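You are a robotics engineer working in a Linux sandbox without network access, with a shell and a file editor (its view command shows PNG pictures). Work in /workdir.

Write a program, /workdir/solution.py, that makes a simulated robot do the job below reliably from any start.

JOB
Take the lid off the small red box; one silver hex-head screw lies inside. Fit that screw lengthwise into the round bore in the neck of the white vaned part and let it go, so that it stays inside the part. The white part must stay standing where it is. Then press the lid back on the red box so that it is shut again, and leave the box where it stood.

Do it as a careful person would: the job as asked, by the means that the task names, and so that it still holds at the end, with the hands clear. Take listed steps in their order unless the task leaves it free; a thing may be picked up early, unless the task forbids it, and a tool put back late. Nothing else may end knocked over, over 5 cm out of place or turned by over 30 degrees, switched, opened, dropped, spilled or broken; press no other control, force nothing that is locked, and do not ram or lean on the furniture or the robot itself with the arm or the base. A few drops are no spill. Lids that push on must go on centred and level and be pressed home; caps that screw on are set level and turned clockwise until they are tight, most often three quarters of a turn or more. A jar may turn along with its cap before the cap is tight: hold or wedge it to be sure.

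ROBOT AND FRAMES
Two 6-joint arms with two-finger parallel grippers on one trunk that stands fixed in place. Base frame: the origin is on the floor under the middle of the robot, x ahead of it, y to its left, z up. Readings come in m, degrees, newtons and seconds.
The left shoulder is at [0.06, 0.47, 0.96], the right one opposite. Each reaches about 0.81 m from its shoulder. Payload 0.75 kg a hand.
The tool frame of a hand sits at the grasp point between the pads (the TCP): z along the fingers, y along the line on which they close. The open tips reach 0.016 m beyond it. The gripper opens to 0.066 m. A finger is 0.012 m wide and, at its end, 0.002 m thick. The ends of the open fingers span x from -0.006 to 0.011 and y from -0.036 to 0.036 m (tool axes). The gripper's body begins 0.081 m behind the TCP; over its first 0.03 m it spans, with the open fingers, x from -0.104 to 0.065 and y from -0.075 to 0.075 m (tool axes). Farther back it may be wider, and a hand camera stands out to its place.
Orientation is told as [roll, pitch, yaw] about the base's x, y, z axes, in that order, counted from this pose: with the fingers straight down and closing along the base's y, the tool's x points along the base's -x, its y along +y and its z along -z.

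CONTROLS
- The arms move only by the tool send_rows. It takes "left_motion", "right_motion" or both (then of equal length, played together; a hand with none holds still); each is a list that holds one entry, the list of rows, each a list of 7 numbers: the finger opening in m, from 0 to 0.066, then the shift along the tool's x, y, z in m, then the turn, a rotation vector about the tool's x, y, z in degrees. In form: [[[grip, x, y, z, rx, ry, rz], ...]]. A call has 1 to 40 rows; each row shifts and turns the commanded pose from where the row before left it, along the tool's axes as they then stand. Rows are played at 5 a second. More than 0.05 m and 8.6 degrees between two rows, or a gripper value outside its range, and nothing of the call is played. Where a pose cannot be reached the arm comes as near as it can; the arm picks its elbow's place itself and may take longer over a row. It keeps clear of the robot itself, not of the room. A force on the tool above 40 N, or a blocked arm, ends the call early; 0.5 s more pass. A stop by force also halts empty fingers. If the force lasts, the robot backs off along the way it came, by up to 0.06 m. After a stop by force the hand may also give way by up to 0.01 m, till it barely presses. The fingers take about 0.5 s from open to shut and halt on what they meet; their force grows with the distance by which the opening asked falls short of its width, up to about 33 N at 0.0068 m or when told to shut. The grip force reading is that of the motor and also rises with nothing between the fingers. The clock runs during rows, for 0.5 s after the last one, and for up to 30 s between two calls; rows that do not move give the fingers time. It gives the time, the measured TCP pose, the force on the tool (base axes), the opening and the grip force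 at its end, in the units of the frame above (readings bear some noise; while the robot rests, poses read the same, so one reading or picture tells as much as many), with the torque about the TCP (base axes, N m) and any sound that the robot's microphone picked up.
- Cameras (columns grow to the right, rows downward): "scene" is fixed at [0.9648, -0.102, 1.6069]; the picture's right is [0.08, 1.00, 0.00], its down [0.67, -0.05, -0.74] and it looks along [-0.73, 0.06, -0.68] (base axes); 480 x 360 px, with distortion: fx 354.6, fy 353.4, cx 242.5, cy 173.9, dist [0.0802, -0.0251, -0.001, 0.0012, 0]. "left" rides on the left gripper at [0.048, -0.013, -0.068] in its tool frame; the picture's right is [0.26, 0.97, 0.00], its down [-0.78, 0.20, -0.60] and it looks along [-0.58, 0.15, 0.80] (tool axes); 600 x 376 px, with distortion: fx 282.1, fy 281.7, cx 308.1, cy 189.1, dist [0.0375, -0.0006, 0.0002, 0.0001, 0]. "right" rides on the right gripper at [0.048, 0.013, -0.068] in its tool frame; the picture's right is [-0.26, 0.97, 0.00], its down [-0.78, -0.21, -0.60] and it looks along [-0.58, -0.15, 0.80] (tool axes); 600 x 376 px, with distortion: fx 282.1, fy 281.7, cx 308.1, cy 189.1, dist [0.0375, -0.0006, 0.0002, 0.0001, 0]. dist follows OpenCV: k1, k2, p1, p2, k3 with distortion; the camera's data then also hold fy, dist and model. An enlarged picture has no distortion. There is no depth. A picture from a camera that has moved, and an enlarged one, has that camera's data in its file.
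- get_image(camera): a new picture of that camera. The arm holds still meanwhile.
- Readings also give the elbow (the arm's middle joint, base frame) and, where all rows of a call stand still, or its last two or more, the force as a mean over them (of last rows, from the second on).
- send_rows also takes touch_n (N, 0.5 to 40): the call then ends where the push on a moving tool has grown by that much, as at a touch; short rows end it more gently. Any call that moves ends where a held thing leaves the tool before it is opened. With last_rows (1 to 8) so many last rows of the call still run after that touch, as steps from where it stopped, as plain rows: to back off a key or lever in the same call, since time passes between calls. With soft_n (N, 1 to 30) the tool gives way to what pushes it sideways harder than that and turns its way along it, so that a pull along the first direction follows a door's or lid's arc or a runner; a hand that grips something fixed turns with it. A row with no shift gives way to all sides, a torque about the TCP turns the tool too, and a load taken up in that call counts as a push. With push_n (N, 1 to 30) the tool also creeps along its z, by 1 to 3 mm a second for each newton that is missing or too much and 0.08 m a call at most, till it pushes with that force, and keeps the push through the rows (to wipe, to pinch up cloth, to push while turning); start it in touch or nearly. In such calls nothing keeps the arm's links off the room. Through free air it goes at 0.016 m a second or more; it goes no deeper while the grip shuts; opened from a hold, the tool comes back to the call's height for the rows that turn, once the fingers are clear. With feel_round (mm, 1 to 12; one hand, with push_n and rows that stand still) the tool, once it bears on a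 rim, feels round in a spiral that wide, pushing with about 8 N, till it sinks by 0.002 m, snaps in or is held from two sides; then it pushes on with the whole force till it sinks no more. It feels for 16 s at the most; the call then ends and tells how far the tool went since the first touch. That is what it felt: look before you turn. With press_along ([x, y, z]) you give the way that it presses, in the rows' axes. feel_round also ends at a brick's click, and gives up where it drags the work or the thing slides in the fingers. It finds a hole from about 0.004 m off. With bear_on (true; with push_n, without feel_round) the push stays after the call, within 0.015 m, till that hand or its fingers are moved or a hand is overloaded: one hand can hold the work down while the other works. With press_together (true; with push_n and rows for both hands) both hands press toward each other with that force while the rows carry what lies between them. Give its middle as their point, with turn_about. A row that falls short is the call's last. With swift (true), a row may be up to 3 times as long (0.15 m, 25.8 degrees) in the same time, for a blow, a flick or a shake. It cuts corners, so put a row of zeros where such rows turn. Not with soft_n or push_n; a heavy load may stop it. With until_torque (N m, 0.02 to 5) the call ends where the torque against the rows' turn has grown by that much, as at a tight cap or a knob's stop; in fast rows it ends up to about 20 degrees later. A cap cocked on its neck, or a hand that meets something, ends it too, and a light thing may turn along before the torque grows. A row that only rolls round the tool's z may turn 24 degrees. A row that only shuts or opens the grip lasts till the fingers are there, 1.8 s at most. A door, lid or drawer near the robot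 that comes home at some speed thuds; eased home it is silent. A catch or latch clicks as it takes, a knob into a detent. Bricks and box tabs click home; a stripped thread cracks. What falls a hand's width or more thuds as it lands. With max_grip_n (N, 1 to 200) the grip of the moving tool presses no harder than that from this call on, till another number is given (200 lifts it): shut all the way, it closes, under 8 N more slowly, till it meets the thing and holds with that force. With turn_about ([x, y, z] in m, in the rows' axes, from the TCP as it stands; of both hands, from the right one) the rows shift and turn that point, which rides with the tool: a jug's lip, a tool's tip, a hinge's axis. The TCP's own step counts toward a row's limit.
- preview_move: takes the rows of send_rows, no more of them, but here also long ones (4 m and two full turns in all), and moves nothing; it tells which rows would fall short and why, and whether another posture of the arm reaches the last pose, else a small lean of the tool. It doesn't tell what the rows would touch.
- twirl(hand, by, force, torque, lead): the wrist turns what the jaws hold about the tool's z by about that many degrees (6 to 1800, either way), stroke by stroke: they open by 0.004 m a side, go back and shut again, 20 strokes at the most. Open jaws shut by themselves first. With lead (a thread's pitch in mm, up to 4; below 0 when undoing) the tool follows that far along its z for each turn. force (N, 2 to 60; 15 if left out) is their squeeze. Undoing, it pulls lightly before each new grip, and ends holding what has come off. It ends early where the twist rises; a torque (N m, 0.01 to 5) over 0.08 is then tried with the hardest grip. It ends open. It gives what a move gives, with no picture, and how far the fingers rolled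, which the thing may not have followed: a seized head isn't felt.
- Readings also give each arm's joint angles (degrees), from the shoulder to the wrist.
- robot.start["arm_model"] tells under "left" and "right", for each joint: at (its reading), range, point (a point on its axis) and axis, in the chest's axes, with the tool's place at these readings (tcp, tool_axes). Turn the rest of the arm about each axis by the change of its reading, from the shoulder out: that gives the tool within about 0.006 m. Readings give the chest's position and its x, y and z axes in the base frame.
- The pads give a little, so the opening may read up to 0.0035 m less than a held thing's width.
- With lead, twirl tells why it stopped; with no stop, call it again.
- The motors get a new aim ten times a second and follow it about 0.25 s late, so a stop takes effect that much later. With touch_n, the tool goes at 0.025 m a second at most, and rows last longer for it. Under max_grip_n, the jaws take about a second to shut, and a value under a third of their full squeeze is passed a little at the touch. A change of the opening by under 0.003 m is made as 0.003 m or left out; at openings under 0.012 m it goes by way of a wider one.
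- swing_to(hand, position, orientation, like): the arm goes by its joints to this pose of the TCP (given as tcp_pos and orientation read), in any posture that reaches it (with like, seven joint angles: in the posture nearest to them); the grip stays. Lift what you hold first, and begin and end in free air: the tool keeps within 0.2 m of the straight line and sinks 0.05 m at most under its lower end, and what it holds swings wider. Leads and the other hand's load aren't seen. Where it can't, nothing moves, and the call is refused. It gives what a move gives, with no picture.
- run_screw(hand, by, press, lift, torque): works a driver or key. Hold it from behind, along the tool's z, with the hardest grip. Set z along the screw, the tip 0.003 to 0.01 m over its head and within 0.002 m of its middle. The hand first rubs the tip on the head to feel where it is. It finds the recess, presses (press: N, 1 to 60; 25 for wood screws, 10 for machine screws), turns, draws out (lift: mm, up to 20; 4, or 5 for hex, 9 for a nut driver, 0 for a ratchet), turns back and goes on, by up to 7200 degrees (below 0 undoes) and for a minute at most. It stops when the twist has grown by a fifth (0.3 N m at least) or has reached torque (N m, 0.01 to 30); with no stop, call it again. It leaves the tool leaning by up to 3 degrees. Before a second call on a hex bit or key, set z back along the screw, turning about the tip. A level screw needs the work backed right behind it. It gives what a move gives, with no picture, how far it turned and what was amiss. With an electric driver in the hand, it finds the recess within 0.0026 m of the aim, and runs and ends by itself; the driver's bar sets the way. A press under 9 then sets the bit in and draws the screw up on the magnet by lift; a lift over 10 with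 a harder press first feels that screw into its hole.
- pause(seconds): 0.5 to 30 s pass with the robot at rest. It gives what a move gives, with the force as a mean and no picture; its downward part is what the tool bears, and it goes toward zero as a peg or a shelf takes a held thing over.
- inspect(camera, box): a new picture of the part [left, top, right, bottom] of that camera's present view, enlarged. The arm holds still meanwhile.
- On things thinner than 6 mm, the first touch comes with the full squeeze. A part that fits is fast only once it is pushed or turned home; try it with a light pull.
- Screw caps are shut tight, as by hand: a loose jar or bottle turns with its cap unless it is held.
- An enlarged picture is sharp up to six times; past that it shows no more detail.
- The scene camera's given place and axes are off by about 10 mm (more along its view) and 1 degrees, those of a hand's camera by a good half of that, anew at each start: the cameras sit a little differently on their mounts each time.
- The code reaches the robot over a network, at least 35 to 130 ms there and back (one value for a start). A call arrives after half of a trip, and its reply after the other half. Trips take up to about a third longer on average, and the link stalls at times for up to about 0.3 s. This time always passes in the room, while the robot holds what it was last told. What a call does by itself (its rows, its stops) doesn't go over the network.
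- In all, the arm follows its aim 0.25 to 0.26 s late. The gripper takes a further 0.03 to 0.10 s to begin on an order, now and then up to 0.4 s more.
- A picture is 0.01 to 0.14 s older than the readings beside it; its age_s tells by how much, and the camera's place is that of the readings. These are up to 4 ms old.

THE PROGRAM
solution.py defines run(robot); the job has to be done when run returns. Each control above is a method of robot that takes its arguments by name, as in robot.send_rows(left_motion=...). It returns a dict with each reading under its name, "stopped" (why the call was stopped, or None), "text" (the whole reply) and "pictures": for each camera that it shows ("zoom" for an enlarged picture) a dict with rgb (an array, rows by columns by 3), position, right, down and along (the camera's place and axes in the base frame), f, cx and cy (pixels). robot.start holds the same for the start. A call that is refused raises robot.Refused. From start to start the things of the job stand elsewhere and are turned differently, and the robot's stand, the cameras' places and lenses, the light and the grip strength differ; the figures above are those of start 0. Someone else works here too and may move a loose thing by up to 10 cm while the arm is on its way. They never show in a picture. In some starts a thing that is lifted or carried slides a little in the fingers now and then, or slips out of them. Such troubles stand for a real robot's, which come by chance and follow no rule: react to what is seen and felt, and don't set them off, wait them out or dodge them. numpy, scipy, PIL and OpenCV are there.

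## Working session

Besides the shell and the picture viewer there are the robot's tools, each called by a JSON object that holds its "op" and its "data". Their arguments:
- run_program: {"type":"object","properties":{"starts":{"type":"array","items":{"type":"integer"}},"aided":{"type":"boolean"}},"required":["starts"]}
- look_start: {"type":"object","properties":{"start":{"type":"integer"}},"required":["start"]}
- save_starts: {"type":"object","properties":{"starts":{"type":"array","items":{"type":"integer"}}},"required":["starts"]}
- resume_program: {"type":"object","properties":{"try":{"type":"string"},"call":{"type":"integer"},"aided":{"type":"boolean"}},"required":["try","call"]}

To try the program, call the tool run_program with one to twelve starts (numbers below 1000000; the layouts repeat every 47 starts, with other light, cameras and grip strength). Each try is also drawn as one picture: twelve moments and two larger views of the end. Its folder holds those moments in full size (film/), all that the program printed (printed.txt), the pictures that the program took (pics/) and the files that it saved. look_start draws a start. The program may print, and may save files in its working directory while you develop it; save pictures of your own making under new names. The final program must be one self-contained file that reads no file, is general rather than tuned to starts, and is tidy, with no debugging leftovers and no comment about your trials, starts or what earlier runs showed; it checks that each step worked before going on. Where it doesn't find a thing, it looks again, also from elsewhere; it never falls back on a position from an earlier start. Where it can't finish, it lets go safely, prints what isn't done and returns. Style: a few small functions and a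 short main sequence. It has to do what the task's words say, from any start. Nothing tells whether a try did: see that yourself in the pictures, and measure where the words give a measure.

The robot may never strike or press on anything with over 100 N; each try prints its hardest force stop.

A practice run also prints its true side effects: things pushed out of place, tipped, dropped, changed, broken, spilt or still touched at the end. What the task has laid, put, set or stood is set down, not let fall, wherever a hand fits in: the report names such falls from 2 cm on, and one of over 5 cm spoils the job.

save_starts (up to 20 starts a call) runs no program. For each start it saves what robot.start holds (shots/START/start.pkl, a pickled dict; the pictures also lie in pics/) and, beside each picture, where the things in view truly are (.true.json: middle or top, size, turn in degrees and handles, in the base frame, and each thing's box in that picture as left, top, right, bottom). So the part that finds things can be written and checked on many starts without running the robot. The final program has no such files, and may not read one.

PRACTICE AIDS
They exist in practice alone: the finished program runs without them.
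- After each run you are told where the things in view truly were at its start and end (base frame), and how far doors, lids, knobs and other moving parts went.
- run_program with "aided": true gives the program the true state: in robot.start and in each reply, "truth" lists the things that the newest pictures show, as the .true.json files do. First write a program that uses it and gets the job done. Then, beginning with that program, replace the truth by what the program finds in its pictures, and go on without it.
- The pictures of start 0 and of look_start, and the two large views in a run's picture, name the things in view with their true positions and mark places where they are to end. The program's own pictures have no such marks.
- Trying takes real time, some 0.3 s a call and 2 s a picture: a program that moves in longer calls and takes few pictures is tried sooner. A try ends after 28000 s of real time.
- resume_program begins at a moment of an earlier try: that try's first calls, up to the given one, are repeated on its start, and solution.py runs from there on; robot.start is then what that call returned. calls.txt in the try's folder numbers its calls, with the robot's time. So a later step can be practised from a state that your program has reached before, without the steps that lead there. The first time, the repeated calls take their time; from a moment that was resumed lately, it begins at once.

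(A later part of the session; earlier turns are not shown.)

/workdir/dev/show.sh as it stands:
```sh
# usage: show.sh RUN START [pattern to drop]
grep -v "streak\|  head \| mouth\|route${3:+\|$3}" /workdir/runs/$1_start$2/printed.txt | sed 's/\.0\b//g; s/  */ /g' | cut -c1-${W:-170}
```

{"op": "run_program", "data": {"starts": [96,103,104,105,106,107], "aided": true}}

```text
start 96: the program ran to its end; ended at 483 s after 241 calls; force stops 0; side effects: none; picture: runs/116_start96/film.png
truly, at the start (base frame, m): parts box middle [0.43, 0.11, 0.802], turned -90.0 degrees; calibration master middle [0.466, 0.252, 0.86], turned -6.0 degrees; data plug middle [0.6, 0.276, 1.226], turned -120.0 degrees; green data cable middle [0.604, 0.341, 1.241]; grey trigger cable middle [0.604, 0.332, 1.27]; trigger plug middle [0.609, 0.281, 1.268], turned -120.0 degrees; camera box data socket middle [0.629, 0.259, 1.226], slid to -0.0 (shut 0.0, open 0.0); parts box lid middle [0.43, 0.11, 0.835], turned -90.0 degrees; wing nut middle [0.37, 0.46, 0.79], turned -90.0 degrees
truly, at the end (base frame, m): parts box middle [0.43, 0.106, 0.802], turned -90.0 degrees; boxed bolt middle [0.466, 0.252, 0.834], turned -148.0 degrees; calibration master middle [0.466, 0.252, 0.86], turned -6.0 degrees; green data cable middle [0.604, 0.341, 1.241]; data plug middle [0.6, 0.276, 1.226], turned -120.0 degrees; grey trigger cable middle [0.604, 0.332, 1.27]; trigger plug middle [0.609, 0.281, 1.268], turned -120.0 degrees; camera box data socket middle [0.629, 0.259, 1.226], slid to -0.0 (shut 0.0, open 0.0); parts box lid middle [0.43, 0.106, 0.835], turned -90.0 degrees
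truly, parts that move: camera box data socket slides from 0 (shut) to 0 (open) mm: -0 at the start, -0 to -0 on the way, -0 at the end
(466.0 252.0 860.0 y-6 t0)
138   in bore 0.0086 [ 0.6  1.1 -2.2] B(439.0 110.0 802.0 y-88 t0) L(345.0 -15.0 790.0 y-61 t0) S(467.0 250.0 936.0 y-15 t82) W(466.0 252.0 860.0 y-6 t0)
140   released 0.0257 B(439.0 110.0 802.0 y-88 t0) L(345.0 -15.0 790.0 y-61 t0) S(466.0 252.0 834.0 y-148 t94) W(466.0 252.0 860.0 y-6 t0)
141   released 0.0 B(439.0 110.0 802.0 y-88 t0) L(345.0 -15.0 790.0 y-61 t0) S(466.0 252.0 834.0 y-148 t94) W(466.0 252.0 860.0 y-6 t0)
145    mouth [469.5 245.5 936. ] 0.77 0.54
145    clutter [7, 1, 0, 0]
145 done fit_screw B(439.0 110.0 802.0 y-88 t0) L(345.0 -15.0 790.0 y-61 t0) S(466.0 252.0 834.0 y-148 t94) W(466.0 252.0 860.0 y-6 t0)
147 shutting left 0
149    mouth [469.  248.5 937.2] 0.21 0.82
149     route left 2
161   located box left [ 1.7 -1.7] -0.1 [-0.   0.  -0.  -0.2 -0.1  0. ] ('off', array([ 5.5, -4.2]))
165   located lid left [-1.   6.6] -0.4 [ 0.  -0.1 -0.1 -0.4 -0.   0. ] ('off', array([ 4.9, -3.7]))
170   gripped lid 0.049 B(439.0 110.0 802.0 y-88 t0) L(346.0 -16.0 790.0 y-61 t0) S(466.0 252.0 834.0 y-148 t94) W(466.0 252.0 860.0 y-6 t0)
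171     route left 2
173 held lid [-0.6  0.  -3.5] [-0.4 -0.3 -0.3] [0.1 0.1 0.2]
176   landed [ 0.8 -1.4 -1.2] B(440.0 109.0 802.0 y-88 t0) L(440.0 108.0 836.0 y-88 t0) S(466.0 
   TEXT 178 heard: snap
178   pressed 14 [ 0.4 -1.4 -2.5] B(440.0 109.0 802.0 y-88 t0) L(440.0 109.0 835.0 y-88 t0) S(466.0 
181 done put_lid_on B(440.0 108.0 802.0 y-88 t0) L(440.0 108.0 835.0 y-88 t0) S(466.0 252.0 834.0 y-148 t94) W(466.0 252.0 860.0 y-6 t0)
181     route left 3
188     route left 2
196   located box left [ 0.9 -0.5] 0.0 [ 0.  -0.2 -0.  -0.3  0.2  0. ] ('off', array([ 5.4, -2.8]))
196     route left 3
197 carry left [-10.5   1. ] -2
199    mouth [468.6 248.1 937.4] 0.22 0.78
199     route left 2
211   located box left [-1.4  0.4] -0.1 [-0.  -0.2  0.  -0.1  0.4  0. ] ('off', array([ 3.9, -2.4]))
218   gripped lid 0.049 B(439.0 106.0 803.0 y-88 t0) L(440.0 106.0 836.0 y-88 t0) S(466.0 252.0 834.0 y-148 t94) W(466.0 252.0 860.0 y-6 t0)
225     route left 2
226     route left 2
238   located box left [-1.2 -3.2] -0.1 [-0.  -0.2  0.  -0.1  0.3  0. ] ('off', array([ 3.7, -2.9]))
238 done put_box_back B(430.0 106.0 802.0 y-90 t0) L(430.0 106.0 835.0 y-90 t0) S(466.0 252.0 834.0 y-148 t94) W(466.0 252.0 860.0 y-6 t0)
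239     route left 2
241 done clear_hands B(430.0 106.0 802.0 y-90 t0) L(430.0 106.0 835.0 y-90 t0) S(466.0 252.0 834.0 y-148 t94) W(466.0 252.0 860.0 y-6 t0)
cpu 13 sim 483.1 calls 241

start 103: the program ran to its end; ended at 500 s after 284 calls; force stops 0; side effects: none; picture: runs/116_start103/film.png
truly, at the start (base frame, m): parts box middle [0.48, -0.099, 0.802], turned -90.0 degrees; calibration master middle [0.503, 0.1, 0.86], turned 89.0 degrees; parts box lid middle [0.48, -0.099, 0.835], turned -90.0 degrees; wing nut middle [0.42, 0.251, 0.79], turned -90.0 degrees
truly, at the end (base frame, m): parts box middle [0.482, -0.098, 0.802], turned -90.0 degrees; calibration master middle [0.503, 0.1, 0.86], turned 89.0 degrees; parts box lid middle [0.482, -0.098, 0.835], turned -90.0 degrees
truly, parts that move: camera box data socket slides from 0 (shut) to 0 (open) mm: -0 at the start, -0 to -0 on the way, -0 at the end
89 t0)
189   released 0.0264 B(472.0 -115.0 802.0 y-67 t0) L(498.0 -229.0 790.0 y21 t0) S(502.0 96.0 834.0 y-115 t95) W(503.0 100.0 860.0 y89 t0)
190   released 0.0 B(472.0 -115.0 802.0 y-67 t0) L(498.0 -229.0 790.0 y21 t0) S(503.0 96.0 834.0 y-93 t94) W(503.0 100.0 860.0 y89 t0)
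194    mouth [499.4 106.9 937. ] 0.58 0.53
194    clutter [18, 2, 0, 0]
194 done fit_screw B(472.0 -115.0 802.0 y-67 t0) L(498.0 -229.0 790.0 y21 t0) S(503.0 96.0 834.0 y-93 t94) W(503.0 100.0 860.0 y89 t0)
194     route right 2
196 shutting right 0
198    mouth [501.2 105.7 938.7] 0.78 0.65
208   located box right [-7.5 -5.3] -1.8 [-0.  -0.1  0.1  0.4  0.5 -0. ] ('off', array([-4.3,  2.9]))
210   located lid right [-4.   3.1] 0.2 [-0.1 -0.1 -0.   0.3  0.1  0. ] ('off', array([-0.4,  5.4]))
216   gripped lid 0.0487 B(472.0 -115.0 802.0 y-67 t0) L(497.0 -229.0 790.0 y21 t1) S~(503.0 96.0 834.0 y-93 t94) W(503.0 100.0 860.0 y89 t0)
217     route right 2
219 held lid [-2.5 -0.1 -5.7] [ 0.1 -0.9  0. ] [0.1 0.1 0.2]
222   landed [-2.5  0.1 -0.8] B(472.0 -115.0 802.0 y-67 t0) L(468.0 -116.0 835.0 y-67 t0) S~(503
225   pressed 14 [-3.5 -0.8 -0.9] B(471.0 -116.0 802.0 y-67 t0) L(467.0 -117.0 835.0 y-67 t0) S~(503
236    rim [-5.6  0.9] 0.2 [-3.5  2.3  0.1] [ 0.  -0.   0.7] 146 [0.1 0.2 0.3] ('true', array([-5.9,  1.4]), 0.0, 0)
240   landed [-1.3 -0.6  0.7] B(469.0 -116.0 802.0 y-67 t0) L(469.0 -115.0 836.0 y-67 t0) S~(503
   TEXT 242 heard: snap
242   pressed 14 [-2.5 -1.7 -0.6] B(468.0 -116.0 802.0 y-67 t0) L(468.0 -116.0 835.0 y-67 t0) S~(503
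245 done put_lid_on B(467.0 -116.0 802.0 y-67 t0) L(467.0 -116.0 835.0 y-68 t0) S~(503.0 96.0 834.0 y-93 t94) W(503.0 100.0 860.0 y89 t0)
249   located box right [-1.  -2.1] -0.3 [ 0.  -0.1  0.  -0.   0.2 -0. ] ('off', array([-0.1,  3.1]))
250 carry right [11.6 18.1] -23
252    mouth [501.2 105.7 938.3] 0.79 0.62
262   located box right [-0.2 -0.6] 0.0 [ 0.  -0.1  0.  -0.1  0.2  0. ] ('off', array([-0.3,  2.5]))
269   gripped lid 0.0487 B(468.0 -116.0 802.0 y-67 t0) L(468.0 -116.0 835.0 y-68 t0) S~(503.0 96.0 834.0 y-93 t94) W(503.0 100.0 860.0 y89 t0)
281   located box right [1.8 0.2] -0.1 [ 0.  -0.1  0.1  0.2  0.3  0. ] ('off', array([-1.7,  3.4]))
281 done put_box_back B(482.0 -98.0 802.0 y-90 t0) L(482.0 -98.0 835.0 y-90 t0) S~(503.0 96.0 834.0 y-93 t94) W(503.0 100.0 860.0 y89 t0)
284 done clear_hands B(482.0 -98.0 802.0 y-90 t0) L(482.0 -98.0 835.0 y-90 t0) S~(503.0 96.0 834.0 y-93 t94) W(503.0 100.0 860.0 y89 t0)
cpu 14 sim 499.6 calls 284

start 104: the program ran to its end; ended at 1229 s after 447 calls; force stops 5, the hardest at 40 N; side effects: none; picture: runs/116_start104/film.png
truly, at the start (base frame, m): parts box middle [0.372, 0.0, 0.802], turned -90.0 degrees; calibration master middle [0.457, 0.15, 0.86], turned 33.0 degrees; parts box lid middle [0.372, 0.0, 0.835], turned -90.0 degrees; data plug middle [0.6, 0.326, 1.226], turned -120.0 degrees; trigger plug middle [0.609, 0.331, 1.268], turned -120.0 degrees; wing nut middle [0.312, 0.35, 0.79], turned -90.0 degrees; green data cable middle [0.604, 0.391, 1.241]; grey trigger cable middle [0.604, 0.382, 1.27]; swirler casting middle [0.61, -0.085, 0.86], turned 170.0 degrees; swirler casting middle [0.62, 0.055, 0.86], turned -170.0 degrees
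truly, at the end (base frame, m): parts box middle [0.373, 0.001, 0.802], turned -89.0 degrees; boxed bolt middle [0.422, -0.187, 0.789], turned 26.0 degrees; calibration master middle [0.515, 0.099, 0.86], turned 33.0 degrees; data plug middle [0.6, 0.326, 1.226], turned -120.0 degrees; green data cable middle [0.604, 0.391, 1.241]; grey trigger cable middle [0.604, 0.382, 1.27]; trigger plug middle [0.609, 0.331, 1.268], turned -120.0 degrees
fter the stop); the commanded pose is now the measured one
369      B(418.0 -114.0 802.0 y-89 t0) L(395.0 79.0 791.0 y2 t1) S(422.0 -187.0 789.0 y27 t0) W(515.0 99.0 860.0 y33 t0)
375   laid lid [ -0. 120.] B(418.0 -114.0 802.0 y-89 t0) L(399.0 75.0 792.0 y2 t2) S(422.0 -187.0 789.0 y27 t0) W(515.0 99.0 860.0 y33 t0)
379 done clear_hands B(418.0 -114.0 802.0 y-89 t0) L~(400.0 68.0 790.0 y5 t0) S(422.0 -187.0 789.0 y27 t0) W(515.0 99.0 860.0 y33 t0)
379 shutting left 12
381   located box left [ 40.7 -77.9] -88.5 [-0.1  0.3 -0.  -0.3 -0.9 -0.1] ('off', array([9.9, 5. ]))
put_lid_on: the box is not where it was
381      B(418.0 -114.0 802.0 y-89 t0) L(400.0 68.0 790.0 y5 t0) S(422.0 -187.0 789.0 y27 t0) W(515.0 99.0 860.0 y33 t0)
384 done clear_hands B(418.0 -114.0 802.0 y-89 t0) L~(400.0 68.0 790.0 y5 t0) S(422.0 -187.0 789.0 y27 t0) W(515.0 99.0 860.0 y33 t0)
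384 shutting right 24
387   located box right [-1.2  2.6] 0.6 [-0.   0.2 -0.1 -0.3 -0.7  0.1] ('off', array([8.7, 7.5]))
399    mouth [625.7  62.2 937.4] 0.34 0.47
399     route right 2
401   located lid right [ 17.  -11.8] 6.7 [ 0.2 -0.  -0.2  0.  -0.4 -0.1] ('off', array([4.2, 9.1]))
408   gripped lid 0.0488 B(418.0 -114.0 802.0 y-89 t0) L(400.0 68.0 790.0 y5 t0) S~(422.0 -187.0 789.0 y27 t0) W(515.0 99.0 860.0 y33 t0)
409     route right 3
412 held lid [ 0.5 -0.2 -1.8] [ 0.1  0.3 -0.1] [0.2 0.2 0.5]
414   landed [ 0.3  0.3 -1.7] B(419.0 -113.0 802.0 y-89 t0) L(419.0 -113.0 837.0 y-90 t0) S~(422
   TEXT 417 heard: snap
417   pressed 14 [-0.4 -1.  -2.7] B(418.0 -113.0 802.0 y-89 t0) L(418.0 -113.0 835.0 y-90 t0) S~(422
420 done put_lid_on B(418.0 -113.0 802.0 y-89 t0) L(418.0 -113.0 835.0 y-90 t0) S~(422.0 -187.0 789.0 y27 t0) W(515.0 99.0 860.0 y33 t0)
425   located box right [-4.8 -1.8] -0.7 [-0.  -0.2  0.   0.1  0.3 -0. ] ('off', array([4. , 4.7]))
427 carry right [-43.9 114.7] 0
429   located box right [1.8 1.8] -0.1 [ 0.  -0.1 -0.   0.3  0.1  0. ] ('off', array([5.7, 6.5]))
434   gripped lid 0.0488 B(418.0 -112.0 803.0 y-89 t0) L(418.0 -112.0 835.0 y-90 t0) S(422.0 -187.0 789.0 y26 t0) W(515.0 99.0 860.0 y33 t0)
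444   located box left [ 1.1 -0.5] 0.7 [ 0.  -0.1 -0.  -0.1 -0.  -0. ] ('off', array([6.2, 4.9]))
444 done put_box_back B(373.0 1.0 802.0 y-89 t0) L(373.0 1.0 835.0 y-89 t0) S(422.0 -187.0 789.0 y26 t0) W(515.0 99.0 860.0 y33 t0)
447 done clear_hands B(373.0 1.0 802.0 y-89 t0) L~(373.0 1.0 835.0 y-89 t0) S(422.0 -187.0 789.0 y26 t0) W(515.0 99.0 860.0 y33 t0)
cpu 610 sim 1228.9 calls 447

start 105: the program ran to its end; ended at 415 s after 211 calls; force stops 0; side effects: none; picture: runs/116_start105/film.png
truly, at the start (base frame, m): parts box middle [0.43, -0.105, 0.802], turned -90.0 degrees; calibration master middle [0.378, 0.124, 0.86], turned -100.0 degrees; parts box lid middle [0.43, -0.105, 0.835], turned -90.0 degrees; wing nut middle [0.37, 0.245, 0.79], turned -90.0 degrees; swirler casting middle [0.61, -0.135, 0.86], turned 170.0 degrees; swirler casting middle [0.62, 0.005, 0.86], turned -170.0 degrees
truly, at the end (base frame, m): parts box middle [0.429, -0.104, 0.802], turned -90.0 degrees; calibration master middle [0.378, 0.124, 0.86], turned -100.0 degrees; wing nut middle [0.37, 0.245, 0.79], turned -90.0 degrees; parts box lid middle [0.429, -0.104, 0.835], turned -90.0 degrees
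truly, parts that move: camera box data socket slides from 0 (shut) to 0 (open) mm: -0 at the start, -0 to -0 on the way, -0 at the end
 126.6 936.9] 0.23 0.46
145     glance 7 7) W(378.0 124.0 860.0 y-100 t0)
147    mouth [379.7 126.6 937. ] 0.71 0.52
151   over bore B(440.0 -108.0 802.0 y-50 t0) L(355.0 -185.0 790.0 y-52 t0) S(376.0 126.0 978.0 y73 t82) W(378.0 124.0 860.0 y-100 t0)
153   in bore 0.0084 [-0.3 -0.3 -1.6] B(440.0 -108.0 802.0 y-50 t0) L(355.0 -185.0 790.0 y-52 t0) S(377.0 126.0 939.0 y71 t82) W(378.0 124.0 860.0 y-100 t0)
155   released 0.0262 B(440.0 -108.0 802.0 y-50 t0) L(355.0 -185.0 790.0 y-52 t0) S(377.0 124.0 834.0 y-133 t94) W(378.0 124.0 860.0 y-100 t0)
156   released 0.0 B(440.0 -108.0 802.0 y-50 t0) L(355.0 -185.0 790.0 y-52 t0) S(377.0 124.0 834.0 y-133 t94) W(378.0 124.0 860.0 y-100 t0)
162    mouth [379.9 126.5 937.1] 0.67 0.5
162    clutter [0, 0, 0, 0]
162 done fit_screw B(440.0 -108.0 802.0 y-50 t0) L(355.0 -185.0 790.0 y-52 t0) S~(377.0 124.0 834.0 y-133 t94) W(378.0 124.0 860.0 y-100 t0)
164 shutting right 0
166   located box right [1.4 1.5] 0.5 [-0. -0. -0. -0.  0.  0.] ('off', array([4.9, 2.4]))
168   located lid right [1.2 1.5] -0.2 [-0.  -0.2 -0.1  0.1  0.1 -0. ] ('off', array([5.3, 2. ]))
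175   gripped lid 0.0488 B(440.0 -108.0 802.0 y-50 t0) L(353.0 -183.0 790.0 y-52 t0) S~(377.0 124.0 834.0 y-133 t94) W(378.0 124.0 860.0 y-100 t0)
176     route right 2
178 held lid [-0.8 -0.  -0. ] [-0.  -0.   0.2] [0.1 0.1 0.1]
181   landed [-1.1 -0.3 -1.5] B(439.0 -107.0 802.0 y-50 t0) L(439.0 -107.0 836.0 y-50 t0) S~(377
   TEXT 182 heard: snap
182   pressed 14 [-1.5 -0.5 -2.6] B(439.0 -107.0 802.0 y-50 t0) L(439.0 -107.0 835.0 y-50 t0) S~(377
185 done put_lid_on B(438.0 -107.0 802.0 y-50 t0) L(438.0 -107.0 835.0 y-50 t0) S~(377.0 124.0 834.0 y-133 t94) W(378.0 124.0 860.0 y-100 t0)
188   located box right [-1.6 -0.1] -0.1 [-0.  -0.2 -0.  -0.1  0.2  0. ] ('off', array([5.3, 1.3]))
189 carry right [-9.4  2.4] -40
191   located box right [-0.   0.3] -0.1 [-0.  -0.2 -0.  -0.   0.2  0. ] ('off', array([5.3, 1.6]))
198   gripped lid 0.0488 B(438.0 -107.0 803.0 y-50 t0) L(438.0 -107.0 836.0 y-50 t0) S~(377.0 124.0 834.0 y-133 t94) W(378.0 124.0 860.0 y-100 t0)
208   located box right [-0.5  0.8] -0.1 [-0.  -0.2 -0.  -0.   0.2  0. ] ('off', array([4.5, 1.5]))
208 done put_box_back B(429.0 -104.0 802.0 y-90 t0) L(429.0 -104.0 835.0 y-90 t0) S~(377.0 124.0 834.0 y-133 t94) W(378.0 124.0 860.0 y-100 t0)
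211 done clear_hands B(429.0 -104.0 802.0 y-90 t0) L(429.0 -104.0 835.0 y-90 t0) S~(377.0 124.0 834.0 y-133 t94) W(378.0 124.0 860.0 y-100 t0)
cpu 14 sim 414.7 calls 211

start 106: the program ran to its end; ended at 484 s after 263 calls; force stops 0; side effects: none; picture: runs/116_start106/film.png
truly, at the start (base frame, m): parts box middle [0.48, -0.15, 0.802], turned -90.0 degrees; calibration master middle [0.442, 0.026, 0.86], turned 72.0 degrees; parts box lid middle [0.48, -0.15, 0.835], turned -90.0 degrees; wing nut middle [0.42, 0.2, 0.79], turned -90.0 degrees; data plug middle [0.65, 0.276, 1.226], turned -120.0 degrees
truly, at the end (base frame, m): parts box middle [0.479, -0.149, 0.802], turned -90.0 degrees; calibration master middle [0.538, 0.017, 0.86], turned 72.0 degrees; green data cable middle [0.654, 0.341, 1.241]; data plug middle [0.65, 0.276, 1.226], turned -120.0 degrees; parts box lid middle [0.479, -0.149, 0.835], turned -90.0 degrees; grey trigger cable middle [0.654, 0.332, 1.27]
0.5
175    mouth [539.2  12.1 941.6] 0.93 0.56
179   over bore B(492.0 -157.0 802.0 y-65 t0) L(408.0 -254.0 790.0 y-69 t0) S(542.0 23.0 980.0 y66 t97) W(538.0 17.0 860.0 y72 t0)
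181   in bore 0.0084 [ 0.6 -1.6 -3.8] B(492.0 -157.0 802.0 y-65 t0) L(408.0 -254.0 790.0 y-69 t0) S(542.0 21.0 937.0 y59 t97) W(538.0 17.0 860.0 y72 t0)
183   released 0.0264 B(492.0 -157.0 802.0 y-65 t0) L(408.0 -254.0 790.0 y-69 t0) S(540.0 20.0 835.0 y39 t97) W(538.0 17.0 860.0 y72 t0)
184   released 0.0 B(492.0 -157.0 802.0 y-65 t0) L(408.0 -254.0 790.0 y-69 t0) S(539.0 19.0 834.0 y44 t94) W(538.0 17.0 860.0 y72 t0)
186     route right 2
189    mouth [539.1  11.8 941.6] 1.0 0.58
189    clutter [41, 8, 0, 0]
189 done fit_screw B(492.0 -157.0 802.0 y-65 t0) L(408.0 -254.0 790.0 y-69 t0) S(539.0 19.0 834.0 y44 t94) W(538.0 17.0 860.0 y72 t0)
190 shutting right 0
192    mouth [539.6  12.2 942. ] 0.35 0.68
204   located box right [0.  0.2] 0.1 [-0.   0.2  0.1 -0.3  0.   0. ] ('off', array([-2.1, -7.9]))
206   located lid right [-0.9 -0.1] -0.0 [-0.  -0.   0.1 -0.1  0.3  0. ] ('off', array([-4.9, -6.6]))
211   gripped lid 0.0488 B(492.0 -157.0 802.0 y-65 t0) L(409.0 -254.0 790.0 y-69 t0) S~(539.0 19.0 834.0 y44 t94) W(538.0 17.0 860.0 y72 t0)
212     route right 2
214 held lid [ 0.8 -0.   0.1] [ 0.1  0.1 -0.2] [0.1 0.1 0.2]
217   landed [ 0.5  0.2 -0.9] B(492.0 -158.0 802.0 y-65 t0) L(492.0 -157.0 836.0 y-65 t0) S~(539
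   TEXT 219 heard: snap
219   pressed 14 [ 0.2 -0.2 -2.1] B(492.0 -158.0 802.0 y-65 t0) L(492.0 -158.0 835.0 y-65 t0) S~(539
222 done put_lid_on B(494.0 -157.0 802.0 y-65 t0) L(494.0 -157.0 835.0 y-65 t0) S~(539.0 19.0 834.0 y44 t94) W(538.0 17.0 860.0 y72 t0)
227   located box right [1.9 0.4] -0.2 [ 0.   0.   0.1 -0.2  0.2 -0. ] ('off', array([-2.2, -7.5]))
228 carry right [-14.1   7.4] -25
230    mouth [540.   12.6 941.4] 0.38 0.68
242   located box right [-0.1 -0.3] -0.0 [ 0.   0.   0.1 -0.2  0.2  0. ] ('off', array([-2.3, -7.7]))
248   gripped lid 0.0488 B(495.0 -158.0 803.0 y-65 t0) L(494.0 -158.0 836.0 y-65 t0) S~(539.0 19.0 834.0 y44 t94) W(538.0 17.0 860.0 y72 t0)
260   located box right [-0.9  0.9] -0.2 [-0.   0.   0.1 -0.1  0.2 -0. ] ('off', array([-2.3, -7.2]))
260 done put_box_back B(479.0 -149.0 802.0 y-90 t0) L(479.0 -149.0 835.0 y-90 t0) S~(539.0 19.0 834.0 y44 t94) W(538.0 17.0 860.0 y72 t0)
263 done clear_hands B(479.0 -149.0 802.0 y-90 t0) L(479.0 -149.0 835.0 y-90 t0) S~(539.0 19.0 834.0 y44 t94) W(538.0 17.0 860.0 y72 t0)
cpu 17 sim 484.3 calls 263

start 107: the program ran to its end; ended at 432 s after 222 calls; force stops 1, the hardest at 40 N; side effects: none; picture: runs/116_start107/film.png
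truly, at the start (base frame, m): parts box middle [0.43, -0.134, 0.802], turned -90.0 degrees; calibration master middle [0.496, 0.136, 0.86], turned -8.0 degrees; parts box lid middle [0.43, -0.134, 0.835], turned -90.0 degrees; wing nut middle [0.37, 0.216, 0.79], turned -90.0 degrees; swirler casting middle [0.61, -0.135, 0.86], turned 170.0 degrees; swirler casting middle [0.62, 0.005, 0.86], turned -170.0 degrees
truly, at the end (base frame, m): parts box middle [0.43, -0.13, 0.802], turned -91.0 degrees; calibration master middle [0.496, 0.136, 0.86], turned -7.0 degrees; parts box lid middle [0.43, -0.13, 0.835], turned -90.0 degrees
truly, parts that move: camera box data socket slides from 0 (shut) to 0 (open) mm: -0 at the start, -0 to -0 on the way, -0 at the end; camera box trigger socket slides from 0 (shut) to 0 (open) mm: 0 at the start, 0 to 0 on the way, 0 at the end
58     glance 7 t92) W(496.0 136.0 860.0 y-8 t0)
164    mouth [492.6 138.5 940.6] 0.62 0.51
168   over bore B(443.0 -140.0 802.0 y-89 t0) L~(434.0 -298.0 790.0 y-89 t0) S(497.0 144.0 979.0 y44 t92) W(496.0 136.0 860.0 y-8 t0)
170   in bore 0.0084 [ 0.3 -1.4 -5.7] B(443.0 -140.0 802.0 y-89 t0) L~(434.0 -298.0 790.0 y-89 t0) S(498.0 142.0 932.0 y48 t92) W(496.0 136.0 860.0 y-8 t0)
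   TEXT 172 heard: thud
172   released 0.0264 B(443.0 -140.0 802.0 y-89 t0) L~(434.0 -298.0 790.0 y-89 t0) S(497.0 135.0 834.0 y21 t94) W(496.0 136.0 860.0 y-7 t0)
173   released 0.0 B(443.0 -140.0 802.0 y-89 t0) L~(434.0 -298.0 790.0 y-89 t0) S(496.0 135.0 834.0 y30 t94) W(496.0 136.0 860.0 y-7 t0)
177    mouth [492.8 138.8 940.5] 0.58 0.51
177    clutter [19, 8, 2, 0]
177 done fit_screw B(443.0 -140.0 802.0 y-89 t0) L(434.0 -298.0 790.0 y-89 t0) S(496.0 135.0 834.0 y30 t94) W(496.0 136.0 860.0 y-7 t0)
177     route right 2
179 shutting right 0
181   located box right [0.3 0.3] -1.3 [ 0.   0.2  0.1  0.5 -0.  -0. ] ('off', array([-0.8,  0.7]))
183   located lid right [0.1 0.1] 0.1 [-0.   0.1  0.1  0.4  0.3 -0. ] ('off', array([-2.3,  0. ]))
188   gripped lid 0.0488 B(443.0 -140.0 802.0 y-89 t0) L(435.0 -298.0 790.0 y-89 t0) S(496.0 135.0 834.0 y30 t94) W(496.0 136.0 860.0 y-7 t0)
189     route right 2
191 held lid [ 1.1  0.2 -0. ] [-0.2  0.2  0.1] [0.1 0.1 0.2]
194   landed [ 0.6 -0.5 -0.5] B(443.0 -140.0 802.0 y-89 t0) L(443.0 -140.0 836.0 y-89 t1) S(496.
   TEXT 196 heard: snap
196   pressed 14 [ 0.4 -1.  -1.6] B(443.0 -140.0 802.0 y-89 t0) L(442.0 -141.0 835.0 y-89 t0) S(496.
199 done put_lid_on B(442.0 -136.0 802.0 y-90 t0) L(442.0 -136.0 835.0 y-90 t0) S(496.0 135.0 834.0 y30 t94) W(496.0 136.0 860.0 y-7 t0)
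202   located box right [-0.4  4.8] -1.0 [-0.   0.1  0.1  0.6  0.1 -0. ] ('off', array([-0.2,  1.5]))
203 carry right [-12.8   1.7] 0
205   located box right [ 0.  -0.1] 0.1 [ 0.   0.1  0.1  0.5  0.1 -0. ] ('off', array([-0.2,  1.4]))
210   gripped lid 0.0488 B(443.0 -135.0 803.0 y-90 t0) L(443.0 -135.0 835.0 y-90 t0) S(496.0 135.0 834.0 y30 t94) W(496.0 136.0 860.0 y-7 t0)
219   located box right [-0.1  3.9] -0.5 [-0.   0.1  0.1  0.6  0.  -0. ] ('off', array([-1.1,  1.1]))
219 done put_box_back B(430.0 -130.0 802.0 y-91 t0) L(430.0 -130.0 835.0 y-90 t0) S(496.0 135.0 834.0 y30 t94) W(496.0 136.0 860.0 y-7 t0)
222 done clear_hands B(430.0 -130.0 802.0 y-91 t0) L(430.0 -130.0 835.0 y-90 t0) S(496.0 135.0 834.0 y30 t94) W(496.0 136.0 860.0 y-7 t0)
cpu 14 sim 432.2 calls 222
```

```bash
cd /workdir && W=190 bash dev/show.sh 116 104 "  pry\|drawing\|drawn" | head -120; grep -n "stopped\|above 40\|force" runs/116_start107/printed.txt | cut -c1-250
```

```text
 47 calibrated 10 0.68 [ 1.3 0.5 -0.2 -4.9 -1.2 1.6] [-0.1 0.3 -0.6 1.9 -2. -4.7]
 47 done survey B(372 0 802 y-90 t0) L~(372 0 835 y-90 t0) W(515 99 860 y33 t0)
 47 plan left [ 33.9 38.2 109.4 -72.9 -55.9 123.1] 70 12
 50 glance 296 0 t0) W(515 99 860 y33 t0)
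take_lid_off: the white part has been moved
 50 B(372 0 802 y-90 t0) L(372 0 835 y-90 t0) W(515 99 860 y33 t0)
 53 done clear_hands B(372 0 802 y-90 t0) L~(372 0 835 y-90 t0) W(515 99 860 y33 t0)
 53 plan left [ 33.9 38.2 109.4 -72.9 -55.9 123.1] 70 0
 57 located box left [0.3 1.1] -0.1 [ 0. -0.1 0. -0.3 0.2 -0. ] ('off', array([6. , 6.4]))
 63 gripped lid 0.0488 B(372 -1 802 y-90 t0) L(372 -1 835 y-90 t0) W(515 99 860 y33 t0)
 66 located box right [-1.9 0.6] -0.2 [-0. 0.4 0.1 0.3 -0.7 0.2] ('off', array([4.1, 8. ]))
 TEXT 74 heard: pop
 78 lifted B(376 7 802 y-90 t0) L(373 -3 871 y-90 t1) W(515 99 860 y33 t0)
 83 glance 51 0 t1) W(515 99 860 y33 t0)
take_lid_off: something has moved beside the white part
 83 B(376 7 802 y-90 t0) L(378 34 876 y-90 t1) W(515 99 860 y33 t0)
 92 laid lid [ -0. 160.] B(376 7 802 y-90 t0) L(371 165 790 y-90 t0) S(376 20 793 y-89 t0) W(515 99 860 y33 t0)
 96 done clear_hands B(376 7 802 y-90 t0) L(371 164 790 y-90 t0) S(376 20 793 y-89 t0) W(515 99 860 y33 t0)
 96 done take_lid_off B(376 7 802 y-90 t0) L(371 164 790 y-90 t0) S(376 20 793 y-89 t0) W(515 99 860 y33 t0)
 99 screw True [ 0. 13.9] -1 B(376 7 802 y-90 t0) L(371 164 790 y-90 t0) S(376 20 793 y-89 t0) W(515 99 860 y33 t0)
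102 located box right [-0.9 -1.4] 0.8 [-0. 0.1 -0. -0.2 -0.2 -0. ] ('off', array([6.8, 5.3]))
109 at screw right -0.013212167151935844 0.14 [-0.7 -0.3 -0.6] B(376 7 802 y-90 t0) L(371 164 790 y-90 t0) S(376 20 793 y-89 t0) W(515 99 860 y33 t0)
111 gripped screw 0.0082 B(376 7 802 y-90 t0) L(371 164 790 y-90 t0) S(375 20 793 y-92 t1) W(515 99 860 y33 t0)
112 caution 0.6 this hand does not reach the bore
112 caution 0.3 this hand does not reach the bore
117 laid screw [ 60. -120.] B(376 7 802 y-90 t0) L(371 164 790 y-90 t0) S(437 -110 789 y89 t3) W(515 99 860 y33 t0)
fit_screw: this hand does not reach the bore
120 B(376 7 802 y-90 t0) L(371 164 790 y-90 t0) S(437 -110 789 y89 t0) W(515 99 860 y33 t0)
128 done clear_hands B(376 7 802 y-90 t0) L(371 164 790 y-90 t0) S(437 -110 789 y89 t0) W(515 99 860 y33 t0)
154 screw False [ 57.9 -114.1] -177.8 B(376 7 802 y-90 t0) L(371 164 790 y-90 t0) S(437 -110 789 y89 t0) W(515 99 860 y33 t0)
fit_screw: the screw is not where it was
157 B(376 7 802 y-90 t0) L(371 164 790 y-90 t0) S(437 -110 789 y89 t0) W(515 99 860 y33 t0)
161 done clear_hands B(376 7 802 y-90 t0) L(371 164 790 y-90 t0) S(437 -110 789 y89 t0) W(515 99 860 y33 t0)
187 screw False [ 58.6 -113. ] -177.9 B(376 7 802 y-90 t0) L(371 164 790 y-90 t0) S(437 -110 789 y89 t0) W(515 99 860 y33 t0)
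198 at screw right -0.013212167151935844 0.14 [-0.5 -0.1 -0.2] B(376 7 802 y-90 t0) L(371 164 790 y-90 t0) S(437 -110 789 y89 t0) W(515 99 860 y33 t0)
200 gripped screw 0.0086 B(376 7 802 y-90 t0) L(371 164 790 y-90 t0) S(436 -110 789 y88 t1) W(515 99 860 y33 t0)
201 caution 0.6 this hand does not reach the bore
201 caution 0.3 this hand does not reach the bore
207 laid screw [ 60. -120.] B(376 7 802 y-90 t0) L(371 164 790 y-90 t0) S(416 -96 789 y88 t3) W(515 99 860 y33 t0)
fit_screw: this hand does not reach the bore
210 B(376 7 802 y-90 t0) L(371 164 790 y-90 t0) S(416 -96 789 y89 t0) W(515 99 860 y33 t0)
218 done clear_hands B(376 7 802 y-90 t0) L(371 164 790 y-90 t0) S(416 -96 789 y89 t0) W(515 99 860 y33 t0)
244 screw False [ 38.2 -92.8] 2.1 B(376 7 802 y-90 t0) L(371 164 790 y-90 t0) S(416 -96 789 y89 t0) W(515 99 860 y33 t0)
fit_screw: the screw is not where it was
246 B(376 7 802 y-90 t0) L(371 164 790 y-90 t0) S(416 -96 789 y89 t0) W(515 99 860 y33 t0)
249 done clear_hands B(376 7 802 y-90 t0) L(371 164 790 y-90 t0) S(416 -96 789 y89 t0) W(515 99 860 y33 t0)
275 screw False [ 38.6 -99.7] -177.9 B(376 7 802 y-90 t0) L(371 164 790 y-90 t0) S(416 -96 789 y89 t0) W(515 99 860 y33 t0)
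fit_screw: the screw is not where it was
278 B(376 7 802 y-90 t0) L(371 164 790 y-90 t0) S(416 -96 789 y89 t0) W(515 99 860 y33 t0)
282 done clear_hands B(376 7 802 y-90 t0) L(371 164 790 y-90 t0) S(416 -96 789 y89 t0) W(515 99 860 y33 t0)
286 screw False [ 36.3 -102.9] -179.6 B(376 7 802 y-90 t0) L(371 164 790 y-90 t0) S(416 -96 789 y89 t0) W(515 99 860 y33 t0)
fit_screw: the screw is not where it was
290 B(376 7 802 y-90 t0) L(371 164 790 y-90 t0) S(416 -96 789 y89 t0) W(515 99 860 y33 t0)
294 done clear_hands B(376 7 802 y-90 t0) L(371 164 790 y-90 t0) S(416 -96 789 y89 t0) W(515 99 860 y33 t0)
320 screw False [ 38.8 -100. ] -178.2 B(376 7 802 y-90 t0) L(371 164 790 y-90 t0) S(416 -96 789 y89 t0) W(515 99 860 y33 t0)
fit_screw: the screw is not where it was
323 B(376 7 802 y-90 t0) L(371 164 790 y-90 t0) S(416 -96 789 y89 t0) W(515 99 860 y33 t0)
327 done clear_hands B(376 7 802 y-90 t0) L(371 164 790 y-90 t0) S(416 -96 789 y89 t0) W(515 99 860 y33 t0)
Not done: fit_screw
327 shutting left 12
329 located box left [24.5 14.3] -0.9 [ 0.3 -6.7 -0. -1.1 6.2 -0.1] ('off', array([ 11.2, -38.1]))
331 located lid left [-3.2 -1.5] 0.2 [-0. -0.1 0. 0.3 0.2 -0. ] ('off', array([2.9, 6.3]))
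338 gripped lid 0.0488 B(376 7 802 y-90 t0) L(371 165 790 y-90 t0) S(416 -96 789 y89 t0) W(515 99 860 y33 t0)
341 held lid [-4.6 -3.4 19.4] [ 11.7 -47.7 13.5] [ 2.3 5.9 12.4]
put_lid_on: the lid is not in the hand
341 B(417 -112 802 y-90 t0) L(382 -17 808 y0 t1) S(422 -186 789 y30 t0) W(515 99 860 y33 t0)
 TEXT 347 stopped in row 9 (left hand): the force on the tool passed its limit at 40 N (the readings are from after the stop); the commanded pose is now the measured one
clear_hands: stopped in row 9 (left hand): the force on the tool passed its limit at 40 N (the readings are from after the stop); the commanded pose is now the measured one
347 B(418 -114 802 y-89 t0) L(399 73 790 y2 t0) S(422 -187 789 y28 t0) W(515 99 860 y33 t0)
 TEXT 352 stopped in row 3 (left hand): the force on the tool passed its limit at 40 N (the readings are from after the stop); the commanded pose is now the measured one
clear_hands: stopped in row 3 (left hand): the force on the tool passed its limit at 40 N (the readings are from after the stop); the commanded pose is now the measured one
352 B(418 -114 802 y-89 t0) L(396 78 790 y2 t0) S(422 -187 789 y28 t0) W(515 99 860 y33 t0)
 TEXT 357 stopped in row 3 (left hand): the force on the tool passed its limit at 40 N (the readings are from after the stop); the commanded pose is now the measured one
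clear_hands: stopped in row 3 (left hand): the force on the tool passed its limit at 40 N (the readings are from after the stop); the commanded pose is now the measured one
357 B(418 -114 802 y-89 t0) L(394 79 790 y2 t0) S(422 -187 789 y28 t0) W(515 99 860 y33 t0)
Not done: clear_hands
359 held lid [-0.1 -1.4 17.8] [ 9.3 -36.7 13.9] [ 1.9 5.2 10. ]
put_lid_on: the lid is not in the hand
359 B(418 -114 802 y-89 t0) L(382 -19 821 y0 t2) S(422 -187 789 y28 t0) W(515 99 860 y33 t0)
 TEXT 364 stopped in row 3 (left hand): the force on the tool passed its limit at 40 N (the readings are from after the stop); the commanded pose is now the measured one
clear_hands: stopped in row 3 (left hand): the force on the tool passed its limit at 40 N (the readings are from after the stop); the commanded pose is now the measured one
364 B(418 -114 802 y-89 t0) L(393 81 790 y2 t1) S(422 -187 789 y27 t0) W(515 99 860 y33 t0)
 TEXT 369 stopped in row 3 (left hand): the force on the tool passed its limit at 40 N (the readings are from after the stop); the commanded pose is now the measured one
clear_hands: stopped in row 3 (left hand): the force on the tool passed its limit at 40 N (the readings are from after the stop); the commanded pose is now the measured one
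369 B(418 -114 802 y-89 t0) L(395 79 791 y2 t1) S(422 -187 789 y27 t0) W(515 99 860 y33 t0)
375 laid lid [ -0. 120.] B(418 -114 802 y-89 t0) L(399 75 792 y2 t2) S(422 -187 789 y27 t0) W(515 99 860 y33 t0)
379 done clear_hands B(418 -114 802 y-89 t0) L~(400 68 790 y5 t0) S(422 -187 789 y27 t0) W(515 99 860 y33 t0)
379 shutting left 12
381 located box left [ 40.7 -77.9] -88.5 [-0.1 0.3 -0. -0.3 -0.9 -0.1] ('off', array([9.9, 5. ]))
put_lid_on: the box is not where it was
381 B(418 -114 802 y-89 t0) L(400 68 790 y5 t0) S(422 -187 789 y27 t0) W(515 99 860 y33 t0)
384 done clear_hands B(418 -114 802 y-89 t0) L~(400 68 790 y5 t0) S(422 -187 789 y27 t0) W(515 99 860 y33 t0)
384 shutting right 24
387 located box right [-1.2 2.6] 0.6 [-0. 0.2 -0.1 -0.3 -0.7 0.1] ('off', array([8.7, 7.5]))
401 located lid right [ 17. -11.8] 6.7 [ 0.2 -0. -0.2 0. -0.4 -0.1] ('off', array([4.2, 9.1]))
408 gripped lid 0.0488 B(418 -114 802 y-89 t0) L(400 68 790 y5 t0) S~(422 -187 789 y27 t0) W(515 99 860 y33 t0)
412 held lid [ 0.5 -0.2 -1.8] [ 0.1 0.3 -0.1] [0.2 0.2 0.5]
414 landed [ 0.3 0.3 -1.7] B(419 -113 802 y-89 t0) L(419 -113 837 y-90 t0) S~(422
 TEXT 417 heard: snap
417 pressed 14 [-0.4 -1. -2.7] B(418 -113 802 y-89 t0) L(418 -113 835 y-90 t0) S~(422
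420 done put_lid_on B(418 -113 802 y-89 t0) L(418 -113 835 y-90 t0) S~(422 -187 789 y27 t0) W(515 99 860 y33 t0)
425 located box right [-4.8 -1.8] -0.7 [-0. -0.2 0. 0.1 0.3 -0. ] ('off', array([4. , 4.7]))
427 carry right [-43.9 114.7] 0
429 located box right [1.8 1.8] -0.1 [ 0. -0.1 -0. 0.3 0.1 0. ] ('off', array([5.7, 6.5]))
434 gripped lid 0.0488 B(418 -112 803 y-89 t0) L(418 -112 835 y-90 t0) S(422 -187 789 y26 t0) W(515 99 860 y33 t0)
444 located box left [ 1.1 -0.5] 0.7 [ 0. -0.1 -0. -0.1 -0. -0. ] ('off', array([6.2, 4.9]))
444 done put_box_back B(373 1 802 y-89 t0) L(373 1 835 y-89 t0) S(422 -187 789 y26 t0) W(515 99 860 y33 t0)
447 done clear_hands B(373 1 802 y-89 t0) L~(373 1 835 y-89 t0) S(422 -187 789 y26 t0) W(515 99 860 y33 t0)
cpu 610 sim 1228.9 calls 447
45:   TEXT 139 stopped in row 3 (right hand): the force on the tool passed its limit at 40 N (the readings are from after the stop); the commanded pose is now the measured one
46:fit_screw: stopped in row 3 (right hand): the force on the tool passed its limit at 40 N (the readings are from after the stop); the commanded pose is now the measured one
```

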